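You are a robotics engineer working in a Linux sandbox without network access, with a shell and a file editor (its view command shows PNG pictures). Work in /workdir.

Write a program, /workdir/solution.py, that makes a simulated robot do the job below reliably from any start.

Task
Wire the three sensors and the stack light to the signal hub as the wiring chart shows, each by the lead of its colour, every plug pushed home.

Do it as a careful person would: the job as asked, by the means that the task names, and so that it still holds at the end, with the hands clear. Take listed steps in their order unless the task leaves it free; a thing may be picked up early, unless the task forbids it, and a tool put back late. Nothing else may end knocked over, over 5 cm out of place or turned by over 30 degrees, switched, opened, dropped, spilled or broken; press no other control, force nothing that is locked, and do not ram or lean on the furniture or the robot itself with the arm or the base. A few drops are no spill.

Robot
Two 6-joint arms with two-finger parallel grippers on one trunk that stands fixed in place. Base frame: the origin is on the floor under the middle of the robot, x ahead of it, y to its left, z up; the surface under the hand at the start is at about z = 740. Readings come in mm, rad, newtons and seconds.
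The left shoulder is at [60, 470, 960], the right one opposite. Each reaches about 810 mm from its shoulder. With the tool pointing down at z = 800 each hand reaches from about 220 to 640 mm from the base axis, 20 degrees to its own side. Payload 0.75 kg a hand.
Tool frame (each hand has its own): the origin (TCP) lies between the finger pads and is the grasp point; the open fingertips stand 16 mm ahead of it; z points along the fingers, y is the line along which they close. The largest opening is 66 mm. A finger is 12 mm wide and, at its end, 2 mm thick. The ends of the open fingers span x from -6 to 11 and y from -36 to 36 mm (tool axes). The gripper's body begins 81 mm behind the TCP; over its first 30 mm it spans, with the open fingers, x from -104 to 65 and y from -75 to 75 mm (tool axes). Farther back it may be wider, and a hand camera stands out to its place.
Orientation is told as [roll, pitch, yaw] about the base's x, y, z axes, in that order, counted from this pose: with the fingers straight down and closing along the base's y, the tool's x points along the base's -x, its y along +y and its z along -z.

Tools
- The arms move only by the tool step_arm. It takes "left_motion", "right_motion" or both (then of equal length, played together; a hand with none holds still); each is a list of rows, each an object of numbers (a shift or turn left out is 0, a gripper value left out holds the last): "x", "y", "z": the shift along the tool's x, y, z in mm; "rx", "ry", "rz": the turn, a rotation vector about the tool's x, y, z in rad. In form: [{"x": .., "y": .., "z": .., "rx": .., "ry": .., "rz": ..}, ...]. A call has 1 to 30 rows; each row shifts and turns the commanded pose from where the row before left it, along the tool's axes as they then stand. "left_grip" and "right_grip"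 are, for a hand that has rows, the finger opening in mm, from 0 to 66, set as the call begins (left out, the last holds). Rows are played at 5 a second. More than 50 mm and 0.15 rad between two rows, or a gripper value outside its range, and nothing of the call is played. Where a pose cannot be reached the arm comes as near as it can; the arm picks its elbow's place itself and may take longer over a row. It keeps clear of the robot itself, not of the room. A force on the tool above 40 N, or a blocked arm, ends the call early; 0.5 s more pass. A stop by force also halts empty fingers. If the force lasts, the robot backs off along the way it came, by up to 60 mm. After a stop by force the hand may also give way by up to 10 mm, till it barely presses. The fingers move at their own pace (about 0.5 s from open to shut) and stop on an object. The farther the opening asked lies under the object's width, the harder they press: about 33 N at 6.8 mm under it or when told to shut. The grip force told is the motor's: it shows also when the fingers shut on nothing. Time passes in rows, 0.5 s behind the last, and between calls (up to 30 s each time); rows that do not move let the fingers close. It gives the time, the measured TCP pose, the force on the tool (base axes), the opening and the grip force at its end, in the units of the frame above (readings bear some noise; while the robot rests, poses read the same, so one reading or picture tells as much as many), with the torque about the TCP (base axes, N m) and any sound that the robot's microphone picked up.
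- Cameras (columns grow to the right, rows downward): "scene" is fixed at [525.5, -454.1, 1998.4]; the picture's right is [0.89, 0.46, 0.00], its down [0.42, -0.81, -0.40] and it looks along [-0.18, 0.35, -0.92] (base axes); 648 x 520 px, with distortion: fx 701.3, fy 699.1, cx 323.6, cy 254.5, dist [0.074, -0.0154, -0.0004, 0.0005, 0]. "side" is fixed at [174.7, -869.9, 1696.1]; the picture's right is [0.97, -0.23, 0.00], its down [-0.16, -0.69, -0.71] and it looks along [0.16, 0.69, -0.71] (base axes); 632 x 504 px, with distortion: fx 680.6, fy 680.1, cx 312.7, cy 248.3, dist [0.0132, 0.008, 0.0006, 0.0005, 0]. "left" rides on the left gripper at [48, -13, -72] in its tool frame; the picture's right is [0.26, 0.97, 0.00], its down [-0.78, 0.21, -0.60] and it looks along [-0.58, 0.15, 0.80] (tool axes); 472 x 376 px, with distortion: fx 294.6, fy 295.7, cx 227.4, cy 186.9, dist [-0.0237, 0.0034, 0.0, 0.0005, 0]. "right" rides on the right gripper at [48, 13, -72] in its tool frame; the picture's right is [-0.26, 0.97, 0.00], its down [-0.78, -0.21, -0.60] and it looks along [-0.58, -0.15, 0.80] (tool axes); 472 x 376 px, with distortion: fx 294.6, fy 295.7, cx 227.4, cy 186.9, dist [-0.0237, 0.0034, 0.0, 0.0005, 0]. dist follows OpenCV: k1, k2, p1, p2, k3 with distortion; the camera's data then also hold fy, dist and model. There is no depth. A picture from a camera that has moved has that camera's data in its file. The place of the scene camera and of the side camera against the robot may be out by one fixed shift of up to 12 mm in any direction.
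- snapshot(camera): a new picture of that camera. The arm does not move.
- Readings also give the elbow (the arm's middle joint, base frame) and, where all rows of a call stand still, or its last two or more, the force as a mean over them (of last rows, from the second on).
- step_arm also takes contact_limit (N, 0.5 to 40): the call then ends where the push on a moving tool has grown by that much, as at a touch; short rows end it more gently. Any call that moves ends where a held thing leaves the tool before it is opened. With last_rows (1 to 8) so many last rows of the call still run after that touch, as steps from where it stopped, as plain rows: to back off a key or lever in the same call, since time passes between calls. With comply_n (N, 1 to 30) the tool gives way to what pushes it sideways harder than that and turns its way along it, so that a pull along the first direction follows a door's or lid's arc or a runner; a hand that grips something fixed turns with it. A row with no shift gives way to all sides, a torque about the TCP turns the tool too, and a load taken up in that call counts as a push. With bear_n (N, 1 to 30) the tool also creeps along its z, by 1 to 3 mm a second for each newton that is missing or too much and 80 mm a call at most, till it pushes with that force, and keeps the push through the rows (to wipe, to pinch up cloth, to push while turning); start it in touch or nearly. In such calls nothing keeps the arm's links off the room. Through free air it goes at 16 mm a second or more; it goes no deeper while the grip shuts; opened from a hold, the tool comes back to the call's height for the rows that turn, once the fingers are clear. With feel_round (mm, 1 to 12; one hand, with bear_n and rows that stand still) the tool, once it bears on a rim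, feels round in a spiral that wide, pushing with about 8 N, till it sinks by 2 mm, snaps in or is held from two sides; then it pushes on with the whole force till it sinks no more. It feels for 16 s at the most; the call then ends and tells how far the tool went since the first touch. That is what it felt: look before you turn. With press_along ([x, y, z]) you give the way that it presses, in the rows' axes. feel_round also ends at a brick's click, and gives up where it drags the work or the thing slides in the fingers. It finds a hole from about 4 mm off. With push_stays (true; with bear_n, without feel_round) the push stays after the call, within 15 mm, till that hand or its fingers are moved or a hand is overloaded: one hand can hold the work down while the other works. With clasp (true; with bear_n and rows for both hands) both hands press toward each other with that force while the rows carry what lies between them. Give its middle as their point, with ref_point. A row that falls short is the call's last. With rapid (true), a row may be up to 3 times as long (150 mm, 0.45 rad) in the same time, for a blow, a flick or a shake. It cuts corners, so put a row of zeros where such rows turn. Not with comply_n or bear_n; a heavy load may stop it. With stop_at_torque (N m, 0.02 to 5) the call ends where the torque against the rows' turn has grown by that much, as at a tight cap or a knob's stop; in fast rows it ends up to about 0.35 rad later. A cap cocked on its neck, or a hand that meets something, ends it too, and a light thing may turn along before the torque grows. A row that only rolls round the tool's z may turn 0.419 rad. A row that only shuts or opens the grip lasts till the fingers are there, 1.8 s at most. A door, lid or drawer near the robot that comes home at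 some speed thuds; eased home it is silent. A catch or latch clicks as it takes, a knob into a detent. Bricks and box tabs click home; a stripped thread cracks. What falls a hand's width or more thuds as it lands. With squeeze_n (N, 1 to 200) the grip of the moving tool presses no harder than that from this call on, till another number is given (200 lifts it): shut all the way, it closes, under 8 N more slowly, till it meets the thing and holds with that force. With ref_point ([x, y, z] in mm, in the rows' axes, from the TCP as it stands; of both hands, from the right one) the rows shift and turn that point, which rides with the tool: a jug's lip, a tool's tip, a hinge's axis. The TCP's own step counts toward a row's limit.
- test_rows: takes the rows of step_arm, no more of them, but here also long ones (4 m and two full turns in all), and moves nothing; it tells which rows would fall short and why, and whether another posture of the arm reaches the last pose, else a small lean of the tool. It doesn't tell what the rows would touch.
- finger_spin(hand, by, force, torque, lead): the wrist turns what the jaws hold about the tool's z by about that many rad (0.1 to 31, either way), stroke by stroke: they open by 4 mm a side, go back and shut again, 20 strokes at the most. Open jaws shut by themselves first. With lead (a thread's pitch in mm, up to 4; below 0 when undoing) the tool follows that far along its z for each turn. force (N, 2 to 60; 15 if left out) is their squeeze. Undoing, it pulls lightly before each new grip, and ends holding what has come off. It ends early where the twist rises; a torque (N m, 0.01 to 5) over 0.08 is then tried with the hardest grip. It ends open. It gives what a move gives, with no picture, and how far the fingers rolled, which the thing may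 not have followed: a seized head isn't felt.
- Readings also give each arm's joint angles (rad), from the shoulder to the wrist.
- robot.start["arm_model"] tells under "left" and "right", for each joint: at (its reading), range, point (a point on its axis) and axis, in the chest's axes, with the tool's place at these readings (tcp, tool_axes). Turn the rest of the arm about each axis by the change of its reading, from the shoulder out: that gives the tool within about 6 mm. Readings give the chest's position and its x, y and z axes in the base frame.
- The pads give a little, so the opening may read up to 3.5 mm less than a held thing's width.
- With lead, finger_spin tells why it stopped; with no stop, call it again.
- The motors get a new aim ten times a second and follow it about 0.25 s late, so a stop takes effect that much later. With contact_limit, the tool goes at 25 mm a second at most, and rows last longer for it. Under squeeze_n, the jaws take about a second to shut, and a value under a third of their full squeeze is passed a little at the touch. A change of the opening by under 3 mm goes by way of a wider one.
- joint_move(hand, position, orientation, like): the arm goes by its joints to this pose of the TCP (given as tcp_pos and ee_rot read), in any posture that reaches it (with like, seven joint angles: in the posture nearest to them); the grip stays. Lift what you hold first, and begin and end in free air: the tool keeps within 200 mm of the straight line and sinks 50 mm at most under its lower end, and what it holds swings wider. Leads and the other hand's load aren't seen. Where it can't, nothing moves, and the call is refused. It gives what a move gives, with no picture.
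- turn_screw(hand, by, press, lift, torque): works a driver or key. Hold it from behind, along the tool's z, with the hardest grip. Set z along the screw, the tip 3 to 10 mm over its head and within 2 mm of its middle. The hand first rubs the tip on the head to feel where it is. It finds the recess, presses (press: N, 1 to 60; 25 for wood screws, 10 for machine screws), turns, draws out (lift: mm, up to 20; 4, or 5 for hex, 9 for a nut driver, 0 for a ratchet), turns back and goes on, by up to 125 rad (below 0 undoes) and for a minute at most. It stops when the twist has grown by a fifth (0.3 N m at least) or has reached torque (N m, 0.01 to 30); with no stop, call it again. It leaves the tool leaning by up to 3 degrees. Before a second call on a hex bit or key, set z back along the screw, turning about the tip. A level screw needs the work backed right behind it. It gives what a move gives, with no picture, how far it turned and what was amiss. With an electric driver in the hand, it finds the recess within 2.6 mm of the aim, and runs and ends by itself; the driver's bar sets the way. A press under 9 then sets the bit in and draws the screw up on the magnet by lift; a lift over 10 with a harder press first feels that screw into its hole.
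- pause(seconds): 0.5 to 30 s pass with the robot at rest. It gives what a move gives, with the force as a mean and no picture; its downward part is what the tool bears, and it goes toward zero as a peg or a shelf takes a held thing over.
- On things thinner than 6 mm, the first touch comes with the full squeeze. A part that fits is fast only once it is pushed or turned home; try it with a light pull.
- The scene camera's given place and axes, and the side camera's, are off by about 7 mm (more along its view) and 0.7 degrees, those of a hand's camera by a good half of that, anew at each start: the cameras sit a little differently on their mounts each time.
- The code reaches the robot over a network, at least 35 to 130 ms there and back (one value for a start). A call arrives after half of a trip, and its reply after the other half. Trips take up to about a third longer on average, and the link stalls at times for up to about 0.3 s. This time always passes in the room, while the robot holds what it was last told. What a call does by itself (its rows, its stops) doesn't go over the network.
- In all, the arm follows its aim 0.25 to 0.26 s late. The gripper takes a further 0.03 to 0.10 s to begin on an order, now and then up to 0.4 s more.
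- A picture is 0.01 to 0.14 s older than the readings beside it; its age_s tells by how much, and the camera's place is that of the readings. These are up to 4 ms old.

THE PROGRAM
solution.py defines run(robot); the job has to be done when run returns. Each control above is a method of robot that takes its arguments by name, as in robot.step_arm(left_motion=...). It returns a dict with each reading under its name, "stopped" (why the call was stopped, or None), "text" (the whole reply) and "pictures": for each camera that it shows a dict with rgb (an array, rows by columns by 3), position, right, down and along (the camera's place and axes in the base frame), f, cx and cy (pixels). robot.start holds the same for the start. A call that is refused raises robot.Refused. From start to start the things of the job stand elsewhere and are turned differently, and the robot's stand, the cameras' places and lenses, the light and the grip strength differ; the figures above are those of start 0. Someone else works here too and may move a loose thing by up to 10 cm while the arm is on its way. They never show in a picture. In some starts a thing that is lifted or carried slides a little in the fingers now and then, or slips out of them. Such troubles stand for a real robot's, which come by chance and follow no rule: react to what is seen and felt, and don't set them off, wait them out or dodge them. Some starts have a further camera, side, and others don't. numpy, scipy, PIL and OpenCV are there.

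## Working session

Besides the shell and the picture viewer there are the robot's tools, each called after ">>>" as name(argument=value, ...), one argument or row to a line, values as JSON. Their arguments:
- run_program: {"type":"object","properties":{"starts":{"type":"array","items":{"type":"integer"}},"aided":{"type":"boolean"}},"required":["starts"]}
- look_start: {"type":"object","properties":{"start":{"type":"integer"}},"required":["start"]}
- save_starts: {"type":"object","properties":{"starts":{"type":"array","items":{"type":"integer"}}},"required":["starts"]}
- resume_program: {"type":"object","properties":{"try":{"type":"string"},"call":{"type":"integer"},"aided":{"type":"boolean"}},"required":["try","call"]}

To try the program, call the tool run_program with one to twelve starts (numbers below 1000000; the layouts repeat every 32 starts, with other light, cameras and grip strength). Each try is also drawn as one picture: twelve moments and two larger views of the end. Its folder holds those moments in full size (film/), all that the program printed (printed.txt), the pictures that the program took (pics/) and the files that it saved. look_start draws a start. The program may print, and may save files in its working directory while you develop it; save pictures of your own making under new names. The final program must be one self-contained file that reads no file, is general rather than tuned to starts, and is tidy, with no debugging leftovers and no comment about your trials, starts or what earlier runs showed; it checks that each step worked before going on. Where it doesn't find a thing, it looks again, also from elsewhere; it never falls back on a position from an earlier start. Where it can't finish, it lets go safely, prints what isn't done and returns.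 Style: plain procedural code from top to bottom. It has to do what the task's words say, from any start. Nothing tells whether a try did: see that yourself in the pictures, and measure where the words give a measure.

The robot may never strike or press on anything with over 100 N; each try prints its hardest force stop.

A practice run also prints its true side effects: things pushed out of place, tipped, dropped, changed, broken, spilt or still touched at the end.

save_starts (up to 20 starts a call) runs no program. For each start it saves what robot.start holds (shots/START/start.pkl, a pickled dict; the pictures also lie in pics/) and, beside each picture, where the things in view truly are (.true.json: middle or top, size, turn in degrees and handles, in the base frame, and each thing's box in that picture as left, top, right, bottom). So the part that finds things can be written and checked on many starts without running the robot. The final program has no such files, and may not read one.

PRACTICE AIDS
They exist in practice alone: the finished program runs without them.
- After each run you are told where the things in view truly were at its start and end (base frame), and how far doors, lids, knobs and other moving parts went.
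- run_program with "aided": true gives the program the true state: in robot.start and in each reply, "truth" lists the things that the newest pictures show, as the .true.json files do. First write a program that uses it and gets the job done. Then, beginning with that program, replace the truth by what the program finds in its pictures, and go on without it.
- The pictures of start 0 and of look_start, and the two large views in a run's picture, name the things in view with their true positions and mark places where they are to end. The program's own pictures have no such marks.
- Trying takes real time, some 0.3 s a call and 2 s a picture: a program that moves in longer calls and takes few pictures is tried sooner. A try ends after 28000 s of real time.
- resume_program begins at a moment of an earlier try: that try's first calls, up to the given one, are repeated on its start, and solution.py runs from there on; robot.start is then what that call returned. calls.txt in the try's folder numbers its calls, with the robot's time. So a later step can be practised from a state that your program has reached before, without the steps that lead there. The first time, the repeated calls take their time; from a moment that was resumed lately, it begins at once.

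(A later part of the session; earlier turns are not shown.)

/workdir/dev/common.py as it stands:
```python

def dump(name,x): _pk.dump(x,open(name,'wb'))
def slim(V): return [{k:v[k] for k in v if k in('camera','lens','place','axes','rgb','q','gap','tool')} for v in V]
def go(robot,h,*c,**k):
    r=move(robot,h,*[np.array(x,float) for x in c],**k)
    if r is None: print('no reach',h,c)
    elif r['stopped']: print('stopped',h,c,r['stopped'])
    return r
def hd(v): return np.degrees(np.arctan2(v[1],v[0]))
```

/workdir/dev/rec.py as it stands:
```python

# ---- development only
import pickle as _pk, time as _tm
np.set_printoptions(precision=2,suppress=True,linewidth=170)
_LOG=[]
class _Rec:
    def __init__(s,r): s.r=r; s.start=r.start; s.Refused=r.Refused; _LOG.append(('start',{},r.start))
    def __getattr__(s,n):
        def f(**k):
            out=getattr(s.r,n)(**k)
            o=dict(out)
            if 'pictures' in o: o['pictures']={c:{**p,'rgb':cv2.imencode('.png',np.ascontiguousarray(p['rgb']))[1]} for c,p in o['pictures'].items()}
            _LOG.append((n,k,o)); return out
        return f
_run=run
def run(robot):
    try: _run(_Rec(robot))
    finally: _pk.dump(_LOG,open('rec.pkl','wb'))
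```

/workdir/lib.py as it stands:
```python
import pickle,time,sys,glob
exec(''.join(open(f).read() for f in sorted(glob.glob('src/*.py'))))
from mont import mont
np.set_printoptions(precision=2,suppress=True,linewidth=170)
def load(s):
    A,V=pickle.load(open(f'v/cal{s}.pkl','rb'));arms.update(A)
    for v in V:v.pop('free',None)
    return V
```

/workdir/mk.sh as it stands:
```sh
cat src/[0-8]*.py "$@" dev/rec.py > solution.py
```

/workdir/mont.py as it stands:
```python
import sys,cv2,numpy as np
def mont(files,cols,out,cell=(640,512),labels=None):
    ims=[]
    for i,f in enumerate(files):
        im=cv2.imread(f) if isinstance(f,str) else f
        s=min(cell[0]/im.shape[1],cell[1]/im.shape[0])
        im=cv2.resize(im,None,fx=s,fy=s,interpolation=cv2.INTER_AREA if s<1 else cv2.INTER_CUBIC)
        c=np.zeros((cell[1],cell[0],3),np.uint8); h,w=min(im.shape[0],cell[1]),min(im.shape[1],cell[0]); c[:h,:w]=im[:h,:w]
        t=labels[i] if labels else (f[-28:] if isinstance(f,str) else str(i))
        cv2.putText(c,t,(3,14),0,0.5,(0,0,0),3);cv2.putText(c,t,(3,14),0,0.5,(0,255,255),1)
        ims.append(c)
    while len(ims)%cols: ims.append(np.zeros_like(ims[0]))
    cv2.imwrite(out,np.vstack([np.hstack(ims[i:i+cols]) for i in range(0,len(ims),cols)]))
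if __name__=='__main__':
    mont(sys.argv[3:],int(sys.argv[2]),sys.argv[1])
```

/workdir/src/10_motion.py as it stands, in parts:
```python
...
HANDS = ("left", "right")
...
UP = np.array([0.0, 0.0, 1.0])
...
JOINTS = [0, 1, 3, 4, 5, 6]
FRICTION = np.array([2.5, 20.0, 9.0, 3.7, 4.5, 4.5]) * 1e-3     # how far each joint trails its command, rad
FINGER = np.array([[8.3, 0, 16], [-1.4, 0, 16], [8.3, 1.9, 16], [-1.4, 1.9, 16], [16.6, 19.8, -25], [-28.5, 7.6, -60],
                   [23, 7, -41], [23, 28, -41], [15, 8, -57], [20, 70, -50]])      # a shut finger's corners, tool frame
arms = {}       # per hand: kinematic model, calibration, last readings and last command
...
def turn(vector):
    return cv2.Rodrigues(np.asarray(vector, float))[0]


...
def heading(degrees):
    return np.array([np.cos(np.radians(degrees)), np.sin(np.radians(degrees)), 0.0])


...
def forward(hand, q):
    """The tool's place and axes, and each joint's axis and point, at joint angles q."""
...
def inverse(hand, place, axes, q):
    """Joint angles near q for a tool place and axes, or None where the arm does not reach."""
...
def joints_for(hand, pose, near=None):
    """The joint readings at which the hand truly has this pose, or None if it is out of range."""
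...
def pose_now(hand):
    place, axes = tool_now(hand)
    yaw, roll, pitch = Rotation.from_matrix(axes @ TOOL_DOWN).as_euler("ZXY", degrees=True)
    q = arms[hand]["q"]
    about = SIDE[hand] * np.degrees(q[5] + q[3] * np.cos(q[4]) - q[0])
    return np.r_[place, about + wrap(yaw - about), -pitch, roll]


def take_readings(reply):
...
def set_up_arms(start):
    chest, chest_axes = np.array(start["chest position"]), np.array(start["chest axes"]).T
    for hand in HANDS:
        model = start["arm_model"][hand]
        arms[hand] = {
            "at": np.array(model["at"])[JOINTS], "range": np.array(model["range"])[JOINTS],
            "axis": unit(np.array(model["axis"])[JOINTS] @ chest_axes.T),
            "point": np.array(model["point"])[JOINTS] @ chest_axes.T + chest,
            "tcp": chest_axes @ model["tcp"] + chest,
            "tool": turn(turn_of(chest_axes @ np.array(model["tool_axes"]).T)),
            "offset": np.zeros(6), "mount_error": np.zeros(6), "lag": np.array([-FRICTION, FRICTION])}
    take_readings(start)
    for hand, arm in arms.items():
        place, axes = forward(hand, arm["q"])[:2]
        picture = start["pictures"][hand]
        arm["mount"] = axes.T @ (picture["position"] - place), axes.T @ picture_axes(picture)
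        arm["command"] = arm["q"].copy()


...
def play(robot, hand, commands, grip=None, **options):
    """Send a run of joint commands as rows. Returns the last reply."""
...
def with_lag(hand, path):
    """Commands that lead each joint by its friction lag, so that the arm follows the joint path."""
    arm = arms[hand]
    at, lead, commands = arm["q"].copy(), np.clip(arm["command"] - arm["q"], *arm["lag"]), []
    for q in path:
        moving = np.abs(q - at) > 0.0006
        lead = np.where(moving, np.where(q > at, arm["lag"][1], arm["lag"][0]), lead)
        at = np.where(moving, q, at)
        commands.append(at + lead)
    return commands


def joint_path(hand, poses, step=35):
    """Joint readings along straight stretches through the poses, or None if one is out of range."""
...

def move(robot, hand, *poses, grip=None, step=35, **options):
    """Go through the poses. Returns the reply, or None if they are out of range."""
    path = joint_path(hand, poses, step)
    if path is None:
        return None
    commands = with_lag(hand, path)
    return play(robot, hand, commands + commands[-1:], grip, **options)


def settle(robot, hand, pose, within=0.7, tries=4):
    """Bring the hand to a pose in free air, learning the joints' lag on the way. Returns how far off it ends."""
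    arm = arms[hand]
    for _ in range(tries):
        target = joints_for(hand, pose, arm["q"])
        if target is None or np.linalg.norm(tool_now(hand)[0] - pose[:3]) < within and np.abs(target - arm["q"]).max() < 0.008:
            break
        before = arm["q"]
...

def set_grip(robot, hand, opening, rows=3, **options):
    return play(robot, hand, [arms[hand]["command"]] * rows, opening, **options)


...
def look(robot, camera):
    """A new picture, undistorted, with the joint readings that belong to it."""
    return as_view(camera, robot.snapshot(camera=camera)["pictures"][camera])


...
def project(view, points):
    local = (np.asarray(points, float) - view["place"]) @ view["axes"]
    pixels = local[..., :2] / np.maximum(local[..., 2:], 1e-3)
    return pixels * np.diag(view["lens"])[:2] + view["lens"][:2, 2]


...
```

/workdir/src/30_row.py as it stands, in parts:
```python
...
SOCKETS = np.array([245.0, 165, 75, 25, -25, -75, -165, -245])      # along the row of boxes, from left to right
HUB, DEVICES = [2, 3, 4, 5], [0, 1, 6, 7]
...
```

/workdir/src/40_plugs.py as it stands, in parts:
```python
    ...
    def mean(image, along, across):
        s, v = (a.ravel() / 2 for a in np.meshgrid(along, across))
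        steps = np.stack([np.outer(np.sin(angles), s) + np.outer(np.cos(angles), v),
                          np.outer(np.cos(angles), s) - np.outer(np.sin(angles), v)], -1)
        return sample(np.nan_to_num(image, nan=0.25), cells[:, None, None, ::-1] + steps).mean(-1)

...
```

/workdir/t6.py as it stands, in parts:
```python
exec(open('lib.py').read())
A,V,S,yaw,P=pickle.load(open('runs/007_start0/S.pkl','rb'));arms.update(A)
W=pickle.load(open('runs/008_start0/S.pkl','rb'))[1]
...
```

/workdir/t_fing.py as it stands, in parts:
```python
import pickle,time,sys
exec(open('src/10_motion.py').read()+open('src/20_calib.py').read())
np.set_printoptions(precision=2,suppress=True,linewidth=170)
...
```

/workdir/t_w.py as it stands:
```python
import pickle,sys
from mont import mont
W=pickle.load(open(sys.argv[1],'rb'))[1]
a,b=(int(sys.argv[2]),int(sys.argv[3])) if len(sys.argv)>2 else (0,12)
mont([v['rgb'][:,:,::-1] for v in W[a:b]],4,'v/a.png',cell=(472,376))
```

>>> resume_program(
  try="008_start0",
  call=120,
  aided=true,
)

```text
start 0: the program ran to its end; ended at 189 s after 25 calls; force stops 0; side effects: green lead b is still touched; picture: runs/009_start0/film.png
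truly, at the start (base frame, mm): yellow lead middle [426.0, 60.0, 743.0]; yellow plug middle [357.0, 77.0, 747.0], turned 76.0 degrees; yellow plug middle [341.0, 15.0, 747.0], turned 76.0 degrees; green lead middle [412.0, 253.0, 743.0]; green plug middle [312.0, 295.0, 747.0], turned 101.0 degrees; green plug middle [324.0, 232.0, 747.0], turned 101.0 degrees; red lead middle [372.0, -246.0, 743.0]; red plug middle [258.0, -254.0, 747.0], turned 110.0 degrees; red plug middle [280.0, -314.0, 747.0], turned 110.0 degrees; blue lead middle [390.0, -77.0, 743.0]; blue plug middle [273.0, -65.0, 747.0], turned 116.0 degrees; blue plug middle [301.0, -123.0, 747.0], turned 116.0 degrees; wiring chart middle [677.0, 7.0, 873.0], turned -81.0 degrees
truly, at the end (base frame, mm): yellow lead middle [426.0, 60.0, 743.0]; yellow plug middle [357.0, 77.0, 747.0], turned 76.0 degrees; yellow plug middle [341.0, 15.0, 747.0], turned 76.0 degrees; green lead middle [372.0, 306.0, 746.0]; green plug middle [232.0, 385.0, 746.0], turned 90.0 degrees; green plug middle [426.0, 167.0, 772.0], turned -85.0 degrees; red lead middle [372.0, -246.0, 743.0]; red plug middle [258.0, -254.0, 747.0], turned 110.0 degrees; red plug middle [280.0, -314.0, 747.0], turned 110.0 degrees; blue lead middle [390.0, -77.0, 743.0]; blue plug middle [273.0, -65.0, 747.0], turned 116.0 degrees; blue plug middle [301.0, -123.0, 747.0], turned 116.0 degrees; wiring chart middle [677.0, 7.0, 873.0], turned -81.0 degrees; yellow tray middle [655.0, 505.0, 755.0], turned -90.0 degrees; knurled clamp ring middle [505.0, -540.0, 756.0], turned 90.0 degrees
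[-1.  1. -1.  1.  1. -1.] [ -1.12 -36.16  17.14  -1.5  -10.68  -2.75]
2 [ 1.88 -0.41 -3.34 -0.   -0.3   0.1 ] [-6.5  5.7  1.1] None [] 13.5
5 [ 5.45 -0.04 -3.6  -0.12 -0.58  0.13] [-6.7  6.5  1. ] None [] 13.5
8 [ 6.24 -0.47 -3.89 -0.22 -0.76  0.23] [-8.6  5.8  2.4] None [] 13.5
11 [ 6.64 -1.51 -4.86 -0.08 -1.05  0.34] [-12.4   7.5   2.8] None [] 13.5
14 [ 6.75 -2.26 -5.93 -0.1  -1.4   0.33] [-16.3   7.3   4.3] None [] 13.5
17 [ 6.85 -3.21 -6.91 -0.18 -1.69  0.49] [-18.6   9.3   5. ] None [] 13.5
20 [ 7.04 -3.35 -7.48 -0.34 -1.98  0.59] [-20.5   9.6   5.2] None [] 13.5
23 [ 7.23 -3.89 -8.76 -0.3  -2.27  0.8 ] [-23.9   9.7   5.3] None [] 13.5
26 [  7.34  -4.85 -10.72  -0.42  -2.73   0.85] [-26.1  10.3   5.1] None [] 13.5
29 [  8.23  -5.5  -12.68  -0.37  -3.15   1.17] [-29.2  11.5   3.8] None [] 13.5
32 [  8.95  -5.92 -14.66  -0.36  -3.32   1.22] [-30.8  11.5   2.9] None [] 13.6
35 [ 10.35  -6.34 -16.73  -0.44  -3.55   1.44] [-31.2  10.6   3.1] None [] 13.6
38 [ 11.75  -6.56 -19.1   -0.59  -3.83   1.6 ] [-31.2  10.7   0.9] None [] 13.6
41 [ 13.76  -6.57 -20.48  -0.81  -4.     1.7 ] [-31.2  11.3  -1.2] None [] 13.6
30 [ 14.74  -6.36 -22.79  -0.83  -3.41   1.38] [-6.6 -8.6 -2.6] None [] 13.5
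20 [ 14.36  -0.36 -22.31  -0.25  -2.25   1.65] [ 4.7 -9.4 -4.9] None [] 13.5
14 [ 12.49   3.08 -20.35   0.22  -1.96   1.61] [ 6.9 -6.7 -3.3] None [] 13.5
8 [  8.07   4.18 -19.98   0.26  -1.85   1.68] [ 6.3 -6.6 -4. ] None [] 13.5
4 [  4.68   3.87 -20.29   0.27  -1.84   1.7 ] [ 6.5 -7.7 -4.4] None [] 13.5
14 [ 11.31   2.22 -14.9    0.02  -1.45   1.17] [-2.9  3.2 -2. ] None [] 13.5
dict_keys(['stopped', 'text', 't', 'left_tcp_pos', 'left_ee_rot', 'left_ft_force', 'left_torque', 'left_finger_gap', 'left_grip_force', 'left_joint angles', 'left_elbow', 'right_tcp_pos', 'right_ee_rot', 'right_ft_force', 'right_torque', 'right_finger_gap', 'right_grip_force', 'right_joint angles', 'right_elbow', "left joints allow a turn about the tool's z of", 'chest position', 'chest axes', 'truth', 'pictures'])
```

```bash
cd /workdir; python t_w.py runs/009_start0/S.pkl
```

```text
(no output)
```

View /workdir/v/a.png

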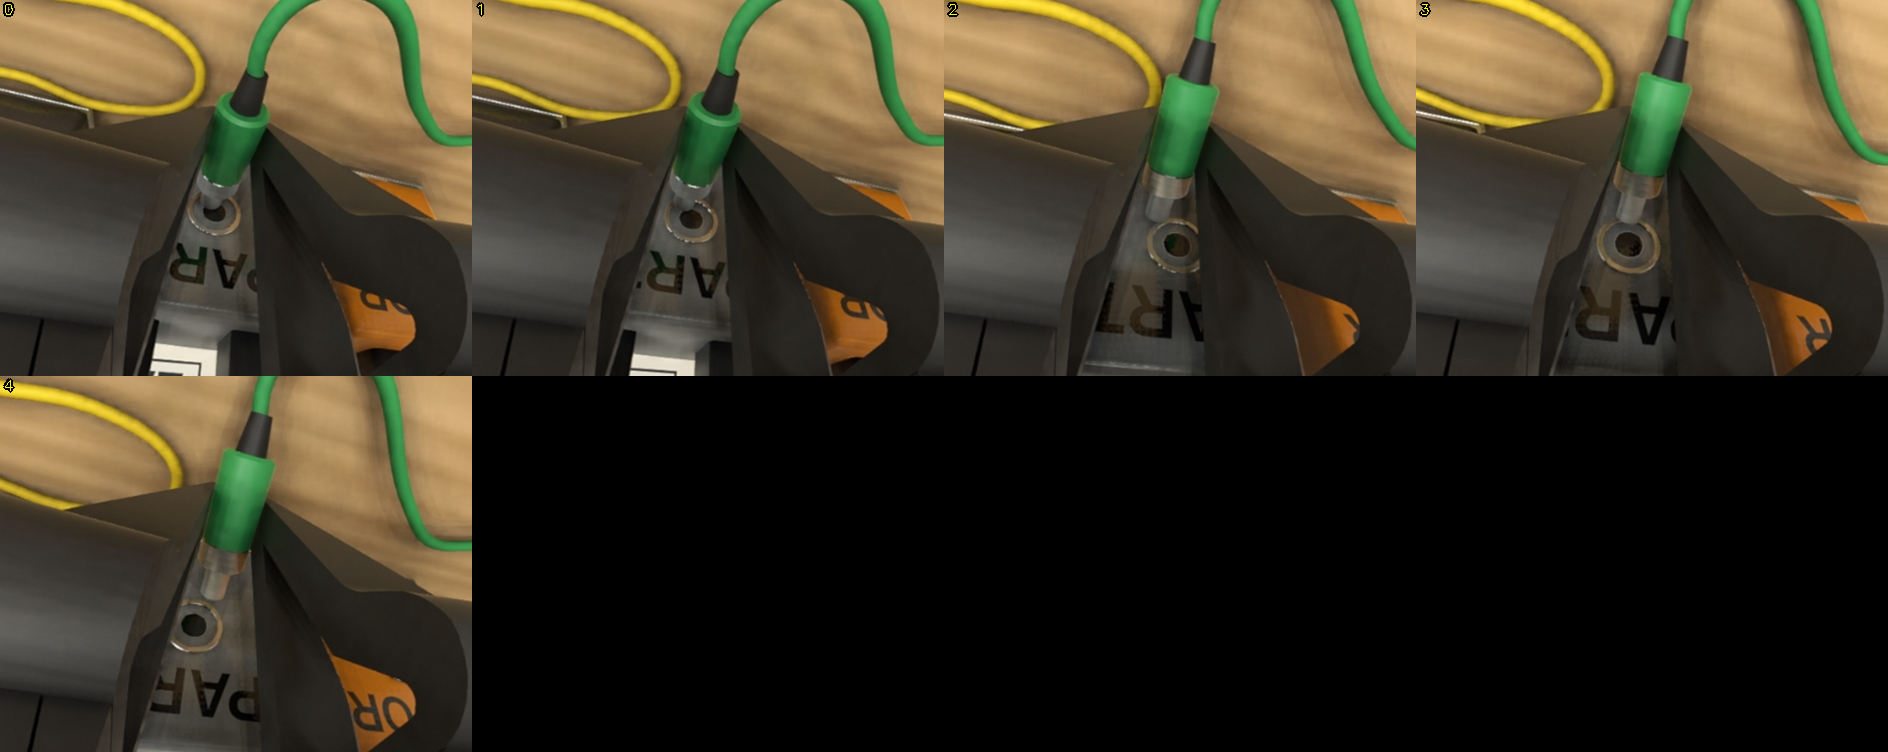

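```bash
cd /workdir; cat >> lib.py <<'E'
def replay(R,cmd0=None):
  X=[]
  for n,k,o in R[1:]:
    if n!='step_arm':continue
    take_readings(o)
    for h in HANDS:
      if h+'_motion' in k:
        q=arms[h]['command']
        for r in k[h+'_motion']:
          p,a=forward(h,q)[:2];q=inverse(h,p+a@[r['x'],r['y'],r['z']],a@turn([r['rx'],r['ry'],r['rz']]),q)
        arms[h]['command']=q;p,a,ja,jp=forward(h,arms[h]['q']);J=np.c_[np.cross(ja,p-jp)/1000,ja]
        X.append((h,q,arms[h]['q'].copy(),J@np.r_[o[h+'_ft_force'],o[h+'_torque']],J,o))
  return X
E
cat > t7.py <<'E'
exec(open('lib.py').read())
np.set_printoptions(precision=1,floatmode='fixed',sign=' ',formatter={'float':lambda x:'%6.1f'%x})
A=pickle.load(open('runs/007_start0/S.pkl','rb'))[0];arms.update(A);pq=arms['left']['q'];pc=arms['left']['command']
for run in('008','009'):
  for h,c,q,t,J,o in replay(pickle.load(open(f'runs/{run}_start0/rec.pkl','rb'))):
    print('dc',(c-pc)*1e3,'dq',(q-pq)*1e3,'lead',(c-q)*1e3,'tau',t);pq=q;pc=c
  print(J*1000)
E
python t7.py
```

```text
dc [ 268.8 1145.0 -561.4  173.7 -359.4 -2777.3] dq [ 282.8 1124.9 -555.4  171.8 -350.2 -2771.8] lead [  -2.5   10.6   -4.2   -6.9    5.5    3.3] tau [   0.5    0.2    2.3    0.1    1.4    0.0]
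dc [  72.1   43.7  195.2   44.3 -236.0   18.3] dq [  70.4   40.9  174.3   40.9 -215.8   22.3] lead [  -0.8   13.4   16.7   -3.4  -14.7   -0.6] tau [  -0.1   -1.4   -1.3    0.0   -0.1   -0.1]
dc [  -5.9   73.5   16.1   22.2  -92.2   -8.1] dq [  -1.5   71.9   21.5   21.0 -100.0  -10.3] lead [  -5.3   15.1   11.2   -2.2   -6.8    1.6] tau [  -0.3   -1.4   -1.3   -0.0   -0.2    0.0]
dc [  -2.2  -40.0    1.7   -7.4   -1.8    9.0] dq [  -6.6   -0.5    1.5    0.5   -1.2    0.9] lead [  -1.0  -24.5   11.4  -10.2   -7.5    9.7] tau [  -0.1    0.9   -1.8    0.2   -1.4    0.0]
dc [   7.2   -3.5   -0.1   -5.1   -0.9    4.1] dq [   1.8   -2.2   -1.8   -7.9    2.1    8.4] lead [   4.4  -25.8   13.1   -7.4  -10.5    5.4] tau [  -0.0    0.1   -2.4    0.2   -1.4    0.0]
dc [   1.5   -1.8    0.6    7.8   -2.6   -8.2] dq [   4.2   -2.1    3.2    2.7   -7.9   -6.4] lead [   1.8  -25.4   10.5   -2.4   -5.2    3.6] tau [  -0.3    0.2   -2.1    0.0   -1.3   -0.0]
dc [  -5.8   87.2  -20.0    8.0  -40.8  -11.7] dq [   0.3   48.0  -10.5   10.4  -30.1  -11.5] lead [  -4.3   13.8    1.0   -4.8  -15.9    3.4] tau [   0.2   -1.0    3.6   -0.3    2.6   -0.1]
dc [  -2.1  -41.4   19.5   -5.6   -7.8    0.0] dq [  -0.7   -4.8    8.3    1.0  -14.9    4.1] lead [  -5.7  -22.8   12.2  -11.3   -8.8   -0.7] tau [   0.1   -0.5   -2.6    0.3   -1.2    0.0]
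dc [  -1.6   39.7    1.2   -2.9   18.3    0.3] dq [  -3.3   -0.0    0.6   -6.6    8.2   -5.9] lead [  -4.0   16.8   12.7   -7.6    1.3    5.5] tau [   0.3   -2.3   -1.6    0.3   -0.3    0.0]
dc [   7.6    2.1    0.7    6.4  -14.2    4.0] dq [   0.2    0.2    0.0    2.5   -1.6    3.4] lead [   3.3   18.7   13.4   -3.7  -11.3    6.1] tau [  -0.8   -5.3   -2.9   -0.0    0.2   -0.1]
dc [   0.0    0.0    0.0    0.0    0.0    0.0] dq [   1.4   -0.3    1.2    1.5   -4.1    2.2] lead [   1.9   19.0   12.2   -5.2   -7.2    3.8] tau [  -1.3   -5.6   -3.7   -0.1   -0.2    0.0]
dc [   0.0 -184.9  -27.7  -31.0  166.8   46.0] dq [   1.7 -133.2  -15.2  -28.4  156.2   45.2] lead [   0.2  -32.7   -0.4   -7.9    3.3    4.6] tau [   0.0    1.6    0.9   -0.0   -0.2    0.0]
dc [ 299.6  -40.8   10.7 -524.0 -257.2 3580.6] dq [ 296.1  -83.2   13.5 -530.6 -256.4 3582.6] lead [   3.7    9.8   -3.2   -1.2    2.6    2.6] tau [  -0.6    0.7    2.6    0.2    1.2    0.0]
dc [-101.2  185.8 -107.6  -10.1 -109.0  -69.9] dq [ -93.3  189.0 -110.4   -8.3  -98.7  -66.0] lead [  -4.2    6.6   -0.4   -3.1   -7.7   -1.2] tau [  -0.3    0.2    2.1    0.2    1.4    0.0]
dc [  -0.0  -41.6    0.0    4.6   13.0    0.0] dq [  -1.0    0.2   -2.9    3.4    2.3    0.6] lead [  -3.2  -35.2    2.5   -2.0    3.0   -1.8] tau [   0.2    1.9    0.8    0.2   -0.1    0.0]
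dc [   7.4   -8.0   14.3    1.5    0.9   -5.6] dq [  -0.5   -9.8    3.5    4.3    2.0   -8.1] lead [   4.7  -33.4   13.3   -4.8    1.9    0.7] tau [  -0.1    0.9   -2.2   -0.2   -1.5    0.0]
dc [   1.2   -1.5    0.0   -5.9  -13.8    7.8] dq [   4.5   -0.9   -0.6   -7.5   -4.0    4.3] lead [   1.4  -33.9   13.9   -3.1   -8.0    4.2] tau [   0.4    0.8   -2.0   -0.0   -1.3    0.0]
dc [  -8.6   -0.7   -0.6    6.0   13.2   -7.0] dq [  -3.0   -0.6    1.3    2.8    6.3   -1.2] lead [  -4.2  -34.0   11.9    0.1   -1.1   -1.6] tau [   0.9    1.2   -1.2    0.1   -1.3   -0.0]
dc [ -34.2   85.4  -77.3   20.1   18.6  -54.5] dq [ -36.8   41.2  -63.1   24.3   13.2  -62.7] lead [  -1.7   10.2   -2.3   -4.1    4.3    6.6] tau [  -0.4    0.5    2.6    0.1    1.3   -0.0]
dc [   6.2  -52.1   -1.1   -3.7    3.8    8.5] dq [   0.6   -8.7   -4.7   -3.0    8.1   12.8] lead [   3.8  -33.2    1.3   -4.8    0.0    2.3] tau [  -0.7    2.3    1.4   -0.1    0.1   -0.0]
dc [   1.5   45.8   15.3   -0.5  -11.9   -2.3] dq [   2.4    2.0    1.5    2.6   -3.6   -6.6] lead [   2.9   10.6   15.0   -7.9   -8.3    6.7] tau [  -0.1   -1.0   -0.8   -0.1   -0.2    0.0]
dc [  -0.0  -45.1    1.4   -2.6    0.0    3.6] dq [   4.0    1.1    0.2   -9.7    0.7   13.6] lead [  -1.1  -35.7   16.2   -0.8   -9.1   -3.4] tau [  -0.0    1.3   -1.0   -0.1   -1.0    0.0]
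[[-312.2 -353.9   -0.0    0.0    0.0 -1000.0]
 [-113.0  118.9 -470.1  724.8  688.9    0.0]
 [-268.3  282.3 -263.5  724.8  688.9   -0.0]
 [-105.3  -62.4  -31.1 -518.1  545.1  659.2]
 [ -95.1  173.7  -26.8  833.6  494.3  246.5]
 [  -0.0    0.1   -0.0 -280.5   -5.5  959.9]]
dc [  -9.3   56.5  -29.9   12.7   15.1  -18.2] dq [  -8.1   10.7   -9.6   11.9    1.3  -19.7] lead [  -2.3   10.2   -4.1   -0.0    4.7   -1.8] tau [   0.1    0.7    2.9    0.2    1.4   -0.0]
dc [  -4.9    5.3  -10.0    2.8    3.5   -7.7] dq [  -7.9    7.4  -14.1   10.5    7.6  -19.0] lead [   0.7    8.1    0.0   -7.7    0.7    9.5] tau [  -0.2    0.9    3.1    0.2    1.5   -0.0]
dc [  -4.9    5.3  -10.0    2.7    3.5   -7.7] dq [  -1.1    3.9   -6.9    4.0    5.5   -6.7] lead [  -3.1    9.4   -3.1   -9.0   -1.3    8.5] tau [   0.7    0.4    3.1    0.4    1.6   -0.0]
dc [  -4.8    5.3  -10.1    2.7    3.6   -7.6] dq [   0.2    6.7   -9.6    5.4    7.7   -2.6] lead [  -8.2    8.1   -3.6  -11.7   -5.4    3.5] tau [   1.2    0.8    4.5    0.7    2.3   -0.0]
dc [  -4.8    5.4  -10.2    2.7    3.7   -7.5] dq [  -0.9    5.2   -6.5    8.3    4.4   -7.5] lead [ -12.1    8.3   -7.3  -17.4   -6.2    3.5] tau [   2.5    0.6    5.2    1.0    2.7   -0.0]
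dc [  -4.7    5.4  -10.3    2.7    3.7   -7.5] dq [   0.6    6.0   -8.3    4.8    7.2   -5.6] lead [ -17.4    7.7   -9.4  -19.5   -9.6    1.6] tau [   2.5    0.8    6.1    1.2    3.2    0.0]
dc [  -4.7    5.5  -10.4    2.6    3.8   -7.4] dq [  -1.3    3.5   -5.1    5.9    5.2   -9.0] lead [ -20.8    9.8  -14.7  -22.8  -11.0    3.1] tau [   2.9    1.0    6.7    1.3    3.5    0.1]
dc [  -4.7    5.5  -10.6    2.6    3.9   -7.4] dq [   0.2    6.7   -8.3    3.2    7.7   -2.6] lead [ -25.7    8.6  -17.0  -23.4  -14.9   -1.7] tau [   4.0    1.4    7.7    1.7    3.9    0.0]
dc [  -4.6    5.6  -10.7    2.6    3.9   -7.3] dq [  -1.0    8.2   -8.9    9.7    5.5  -10.4] lead [ -29.4    6.0  -18.7  -30.4  -16.4    1.4] tau [   4.5    1.9    8.5    1.9    4.3    0.0]
dc [  -4.6    5.6  -10.8    2.6    4.0   -7.3] dq [  -0.7   10.9  -13.8    4.3   11.7   -4.5] lead [ -33.3    0.7  -15.6  -32.1  -24.1   -1.3] tau [   5.1    3.2   10.0    2.3    4.9    0.0]
dc [  -4.5    5.7  -10.9    2.6    4.1   -7.2] dq [  -1.1    7.3   -6.3    2.6    1.3   -2.8] lead [ -36.7   -0.9  -20.2  -32.1  -21.4   -5.7] tau [   5.5    3.8   10.7    2.4    5.2    0.1]
dc [  -4.5    5.7  -11.0    2.6    4.2   -7.1] dq [  -1.6   10.0  -11.2    2.2    6.1   -5.5] lead [ -39.6   -5.2  -19.9  -31.7  -23.3   -7.4] tau [   6.0    3.7   10.5    2.6    5.1    0.1]
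dc [  -4.4    5.8  -11.1    2.6    4.2   -7.1] dq [  -2.6   10.1  -10.5    4.2    4.6   -8.7] lead [ -41.5   -9.5  -20.6  -33.3  -23.7   -5.8] tau [   6.0    4.9   11.2    2.6    5.2    0.0]
dc [  -4.4    5.8  -11.2    2.5    4.3   -7.0] dq [  -3.5    7.8   -9.8    3.3    4.0  -10.3] lead [ -42.3  -11.4  -22.0  -34.1  -23.4   -2.5] tau [   5.8    6.0   11.8    2.6    5.3   -0.0]
dc [  16.2  -21.3   40.8   -9.4  -15.6   26.0] dq [  -0.6    1.5    8.8   -9.1  -20.8    8.3] lead [ -25.5  -34.1   10.1  -34.4  -18.1   15.2] tau [   5.2    1.3    0.4    1.5   -0.3   -0.0]
dc [  15.3  -18.7   35.8   -8.7  -13.3   24.3] dq [  -1.0  -15.0   31.5  -34.0  -22.8   35.9] lead [  -9.3  -37.9   14.4   -9.1   -8.6    3.5] tau [   1.9    0.7   -2.4    0.3   -1.7    0.0]
dc [   9.4  -10.9   20.9   -5.3   -7.6   14.9] dq [  -0.9  -14.2   20.5   -8.7   -8.1   14.9] lead [   1.0  -34.6   14.7   -5.7   -8.1    3.5] tau [   0.3    0.0   -2.7   -0.1   -1.6    0.0]
dc [   9.6  -10.7   20.5   -5.4   -7.3   15.1] dq [   6.1  -10.5   19.6   -7.6   -7.6   13.6] lead [   4.4  -34.9   15.6   -3.4   -7.8    5.0] tau [   0.4    0.4   -2.4   -0.1   -1.5    0.0]
dc [   6.5   -7.1   13.4   -3.6   -4.7   10.2] dq [   5.9   -4.6   10.6   -3.1   -4.3    9.3] lead [   5.0  -37.3   18.5   -3.9   -8.2    5.9] tau [   0.7    0.4   -2.7   -0.0   -1.7    0.0]
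dc [ -16.1   17.8  -33.9    9.0   12.0  -25.3] dq [  -8.8   -2.6  -17.8    7.7    5.6  -20.1] lead [  -2.3  -17.0    2.4   -2.6   -1.8    0.7] tau [  -0.2    1.5    2.0    0.1    0.7   -0.0]
[[-308.6 -365.9   -0.0    0.0    0.0 -1000.0]
 [-126.6  126.0 -477.0  705.5  708.7    0.0]
 [-277.5  276.2 -257.5  705.5  708.7   -0.0]
 [-105.5  -69.1  -29.5 -531.6  529.2  661.3]
 [-104.2  168.9  -23.0  814.5  533.6  227.8]
 [  -0.0    0.1   -0.0 -253.9  -25.2  966.9]]
```

```bash
cd /workdir; python - <<'E'
s=open('src/10_motion.py').read()
s=s.replace("FRICTION = np.array([2.5, 20.0, 9.0, 3.7, 4.5, 4.5]) * 1e-3     # how far each joint trails its command, rad\n",
"""LAG = np.array([[-3, -30, -4, -5, -7, -4], [3, 10, 13, 4, 4, 4]]) * 1e-3   # command less angle as a joint falls or rises
STIFFNESS = np.array([150, 265, 450, 80, 136, 20.0])                        # of the joints, N m per rad
""").replace('"lag": np.array([-FRICTION, FRICTION])','"lag": LAG.copy()')
a=s.index("def move(");b=s.index("def set_grip")
s=s[:a]+'''def move(robot, hand, *poses, grip=None, step=35, **options):
    """Go through the poses in free air, learning the joints' lag. Returns the reply, or None if out of range."""
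    arm, path = arms[hand], joint_path(hand, poses, step)
    if path is None:
        return None
    before, commands = arm["q"], with_lag(hand, path)
    reply = play(robot, hand, commands + commands[-1:] * 2, grip, **options)
    asked = path[-1] - (path[-2] if len(path) > 1 else before)
    for j in np.flatnonzero(np.abs(asked) > 0.002) if not reply["stopped"] else []:
        way, short = int(asked[j] > 0), path[-1][j] - arm["q"][j]
        change = np.clip(short, -0.012, 0.012) * (0.8 if j in (1, 2) else 0.3)
        arm["lag"][way, j] = np.clip(arm["lag"][way, j] + change, *(LAG[way, j] + np.array([-1, 1]) * np.ptp(LAG[:, j])))
    return reply


'''+s[b:]
s=s.replace("moving = np.abs(q - at) > 0.0006","moving = np.abs(q - at) > 0.001")
s+='''
'''
s=s.replace("def set_grip",'''def push_lead(hand, q, force):
    """What the joint commands need in addition for the tool to push with a force."""
    place, _, joint_axes, joint_points = forward(hand, q + arms[hand]["offset"])
    return np.cross(joint_axes, place - joint_points) @ force / 1000 / STIFFNESS


def set_grip''')
open('src/10_motion.py','w').write(s.rstrip()+'\n')
E
cat > dev/e7.py <<'E'
def run(robot):
    A,V,S,yaw,pre=_pk.load(open('/workdir/runs/008_start0/S.pkl','rb'));arms.update(A);take_readings(robot.start)
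    h,col,k='left','green',1;W=[];arm=arms[h];L=open('log.txt','w')
    arm['lag']=LAG.copy()
    I=heading(yaw);pre=pre+np.r_[6*I-1.5*UP,0,0,0]
    def say(d,r):
        print(d,pose_now(h)-pre,arm['force'],r['stopped'],{k:r[k] for k in r if k[:4] not in('left','righ','ches','text','trut','pict','stop')},(arm['command']-arm['q'])*1e3,file=L)
    go(robot,h,pre-np.r_[48*I,0,0,0])
    for d in (-33,-20,-10,-3):
        say(d,go(robot,h,pre+np.r_[d*I,0,0,0],step=8))
    print(arm['lag']*1e3,file=L)
    W.append(look(robot,h))
    q0=joints_for(h,pre,arm['q']);way=(joints_for(h,pre+np.r_[10*I,0,0,0],q0)>q0).astype(int);lead=arm['lag'][way,range(6)]
    for d,F in [(1,0),(4,0),(7,0),(10,0),(12,0),(12,4),(12,8),(12,12),(12,16),(12,20),(12,25),(12,30),(12,10),(12,0),(12,-8),(12,-12),(12,0)]:
        q=joints_for(h,pre+np.r_[d*I,0,0,0],q0)
        r=play(robot,h,[q+lead+push_lead(h,q,F*I)]*2);say((d,F),r)
        if (d,F) in((7,0),(12,0),(12,30)):W.append(look(robot,h))
    L.close()
    dump('S.pkl',(arms,slim(W),S,yaw,pre))
E
sh mk.sh dev/common.py dev/e7.py
```

```text
(no output)
```

>>> resume_program(
  try="008_start0",
  call=120,
  aided=true,
)

```text
start 0: the program ran to its end; ended at 193 s after 28 calls; force stops 0; side effects: green lead b is still touched; picture: runs/010_start0/film.png
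truly, at the start (base frame, mm): yellow lead middle [426.0, 60.0, 743.0]; yellow plug middle [357.0, 77.0, 747.0], turned 76.0 degrees; yellow plug middle [341.0, 15.0, 747.0], turned 76.0 degrees; green lead middle [412.0, 253.0, 743.0]; green plug middle [312.0, 295.0, 747.0], turned 101.0 degrees; green plug middle [324.0, 232.0, 747.0], turned 101.0 degrees; red lead middle [372.0, -246.0, 743.0]; red plug middle [258.0, -254.0, 747.0], turned 110.0 degrees; red plug middle [280.0, -314.0, 747.0], turned 110.0 degrees; blue lead middle [390.0, -77.0, 743.0]; blue plug middle [273.0, -65.0, 747.0], turned 116.0 degrees; blue plug middle [301.0, -123.0, 747.0], turned 116.0 degrees; wiring chart middle [677.0, 7.0, 873.0], turned -81.0 degrees
truly, at the end (base frame, mm): yellow lead middle [426.0, 60.0, 743.0]; yellow plug middle [357.0, 77.0, 747.0], turned 76.0 degrees; yellow plug middle [341.0, 15.0, 747.0], turned 76.0 degrees; green lead middle [373.0, 304.0, 754.0]; green plug middle [232.0, 385.0, 746.0], turned 90.0 degrees; green plug middle [438.0, 165.0, 785.0], turned -90.0 degrees; red lead middle [372.0, -246.0, 743.0]; red plug middle [258.0, -254.0, 747.0], turned 110.0 degrees; red plug middle [280.0, -314.0, 747.0], turned 110.0 degrees; blue lead middle [390.0, -77.0, 743.0]; blue plug middle [273.0, -65.0, 747.0], turned 116.0 degrees; blue plug middle [301.0, -123.0, 747.0], turned 116.0 degrees; wiring chart middle [677.0, 7.0, 873.0], turned -81.0 degrees; yellow tray middle [655.0, 505.0, 755.0], turned -90.0 degrees; knurled clamp ring middle [505.0, -540.0, 756.0], turned 90.0 degrees
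```

```bash
cd /workdir; cat runs/010_start0/log.txt; python t_w.py runs/010_start0/S.pkl
```

```text
-33 [-32.65  -0.58  -1.46   0.01  -0.16  -0.01] [-5.9  6.5  1. ] None {'t': 170.3} [-1.78  5.15 -0.85  0.17  4.69 -0.3 ]
-20 [-20.61  -0.14   1.07   0.03  -0.18  -0.06] [-5.4  6.8  1.2] None {'t': 171.7} [-2.31  9.27 -1.89 -3.23  0.9   1.91]
-10 [-10.61  -0.09  -0.97  -0.05  -0.23  -0.1 ] [-6.2  6.2  1.1] None {'t': 173.2} [-1.65  7.34 -2.72 -5.32  4.94  4.27]
-3 [-2.16  0.65  0.25 -0.12 -0.18  0.09] [-6.2  6.4  1.7] None {'t': 174.4} [ 0.87  6.75  0.89 -8.05 -0.63 10.02]
[[ -1.33 -31.09   0.2   -3.13  -6.89   3.19]
 [  2.52   6.92  11.25   1.03   2.42   2.24]]
(1, 0) [-0.24 -0.06  0.18  0.3  -0.3  -0.24] [-6.5  5.7  1.4] None {'t': 175.7} [-0.91  9.14 -2.09 -8.17  2.01  4.58]
(4, 0) [ 2.14  0.16  0.18  0.43 -0.25 -0.13] [-7.4  6.2  3. ] None {'t': 176.7} [-2.64  9.95 -3.85 -4.16  1.02 -2.22]
(7, 0) [ 3.42 -0.16  0.28  0.43 -0.37  0.08] [-9.9  7.8  3.8] None {'t': 177.8} [-6.39 10.95 -4.83 -3.   -3.95 -5.66]
(10, 0) [ 6.11 -0.05  0.29  0.43 -0.37  0.12] [-10.9   9.6   4.8] None {'t': 179.0} [-6.95 11.41 -5.69 -2.02 -4.39 -6.95]
(12, 0) [ 6.7  -0.18 -0.39  0.57 -0.61  0.23] [-14.3  10.1   4.8] None {'t': 180.1} [-8.87 10.49 -6.02 -4.3  -7.88 -9.14]
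(12, 4) [ 7.49 -0.29 -0.58  0.56 -0.72  0.22] [-14.4   8.5   5.3] None {'t': 181.3} [-15.32   6.22  -4.09 -13.01 -13.65  -4.38]
(12, 8) [ 8.61 -0.18 -0.47  0.42 -0.66  0.11] [-16.    5.8   4.9] None {'t': 182.3} [-21.08   4.    -5.5  -19.7  -14.28   1.13]
(12, 12) [10.61  0.15 -0.47  0.4  -0.54  0.05] [-14.7   4.1   2.3] None {'t': 183.4} [-25.89  -0.01  -4.12 -24.42 -16.36   4.34]
(12, 16) [12.61  0.47 -0.36  0.7  -0.49 -0.12] [-18.2   0.9   3.1] None {'t': 184.4, 'heard': 'snap'} [-30.27  -3.95  -2.21 -31.12 -19.2    3.81]
(12, 20) [12.71  0.47 -0.46  0.49 -0.48 -0.07] [-24.3   4.7   2.7] None {'t': 185.5} [-38.27  -6.09  -4.43 -36.29 -22.23   7.81]
(12, 25) [12.91  0.47 -0.46  0.49 -0.48 -0.07] [-24.2  -1.6   4.9] None {'t': 186.6} [-48.17  -8.68  -6.81 -42.91 -26.55   8.32]
(12, 30) [14.65  0.63 -0.36  0.63 -0.19 -0.39] [-25.1  -0.9   3.7] None {'t': 187.6} [-55.46 -10.69 -11.03 -47.54 -22.23   5.7 ]
(12, 10) [14.66  0.35 -0.37  0.64 -0.07 -0.39] [-12.3   2.3   6.1] None {'t': 188.8} [-15.7   -1.83   0.94 -18.84  -4.67   2.32]
(12, 0) [14.44  0.34 -0.28  0.47 -0.08 -0.17] [-4.9  4.4  4.3] None {'t': 189.8} [ 3.47  2.18  8.38 -3.48 -0.01  3.23]
(12, -8) [14.34  0.24 -0.29  0.44 -0.08 -0.06] [4.3 4.3 2.8] None {'t': 191.0} [18.93  5.14 14.47  8.29  4.35  2.33]
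(12, -12) [13.42  0.14 -0.3   0.66 -0.09  0.11] [8.9 2.7 2.4] None {'t': 192.1} [24.31  7.   16.75 17.29  3.83 -6.18]
(12, 0) [13.62  0.42 -0.38  0.25 -0.19  0.1 ] [0.4 0.  5.9] None {'t': 193.2} [ 1.79  1.85  9.02 -2.62 -4.79  5.83]
```

View /workdir/v/a.png

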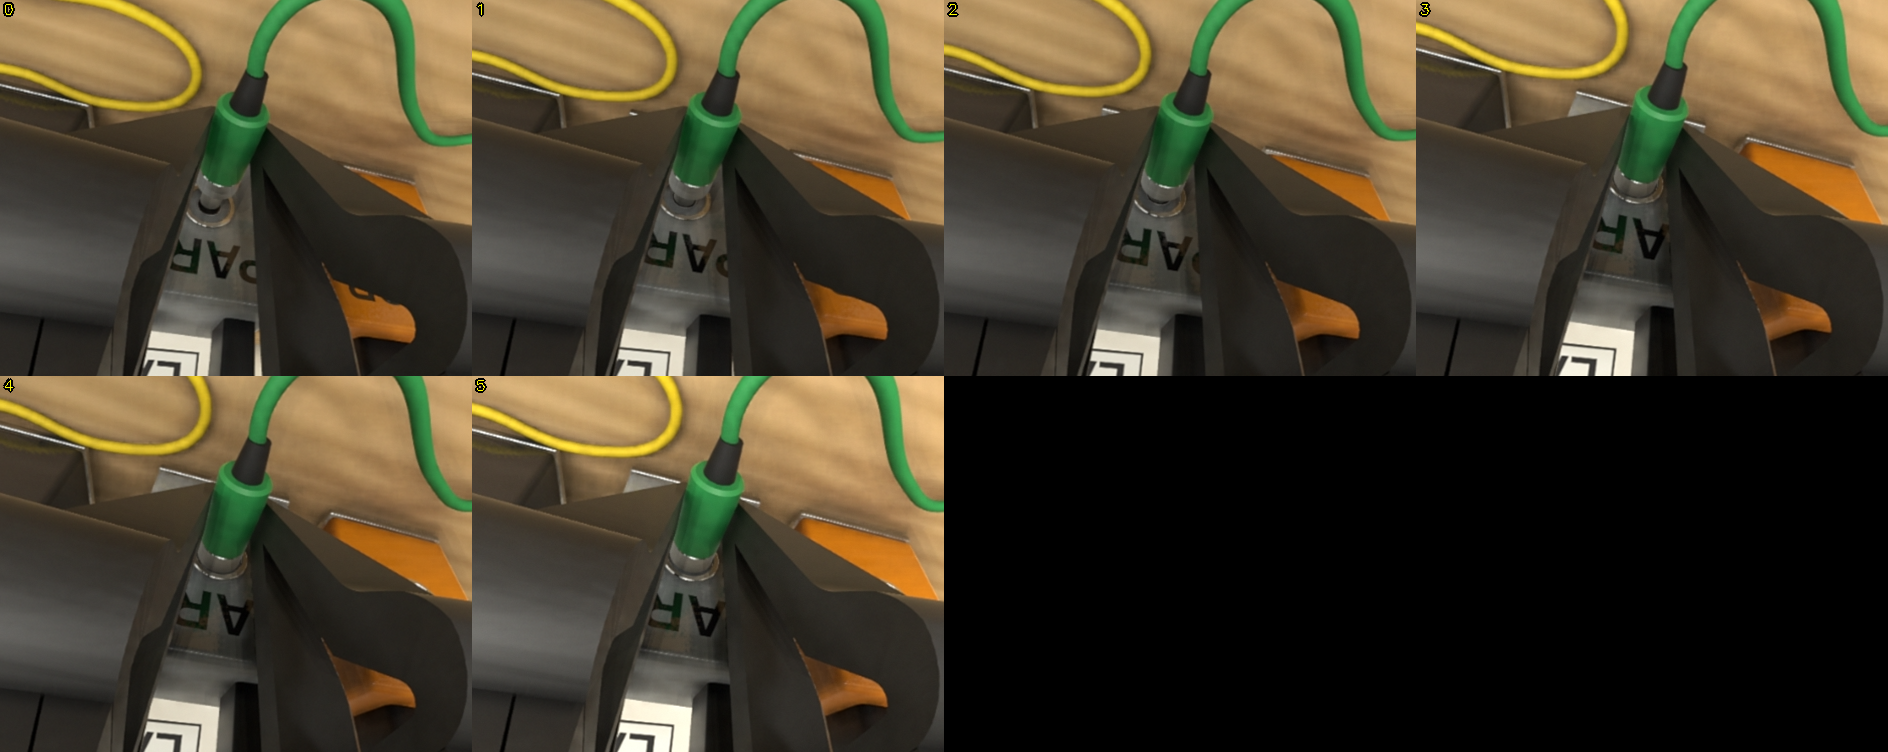

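```bash
cd /workdir; cat > t8.py <<'E'
exec(open('lib.py').read())
A,V,S,yaw,P=pickle.load(open('runs/007_start0/S.pkl','rb'));arms.update(A)
S=np.array(S);O=S.mean(0)-45*UP;F=np.array([heading(yaw),heading(yaw+90),UP])
B=[[0,60,-105,105,0,80]]+[[0,55,y-30,y+30,0,80] for y in SOCKETS[DEVICES]]+[[0,55,y-30,y+30,80,120] for y in SOCKETS[DEVICES[:3]]]+[[7,47,-265,-225,80,220]]
out=[]
import itertools
for i in (3,4,10,32,23,22,16,40,41):
    v=V[i];im=cv2.resize(v['rgb'][:,:,::-1].copy(),None,fx=2,fy=2,interpolation=cv2.INTER_CUBIC)
    for b in B:
        c=np.array(list(itertools.product(b[:2],b[2:4],b[4:])));W=O+c@F
        if ((W-v['place'])@v['axes'][:,2]).min()<20:continue
        p=project(v,W)*2+.5
        for m in range(8):
            for n in(1,2,4):
                if not m&n:cv2.line(im,tuple(p[m].round().astype(int)),tuple(p[m|n].round().astype(int)),(255,0,255),1)
    out.append(im)
mont(out,3,'v/a.png',cell=(660,526))
E
python t8.py
```

```text
(no output)
```

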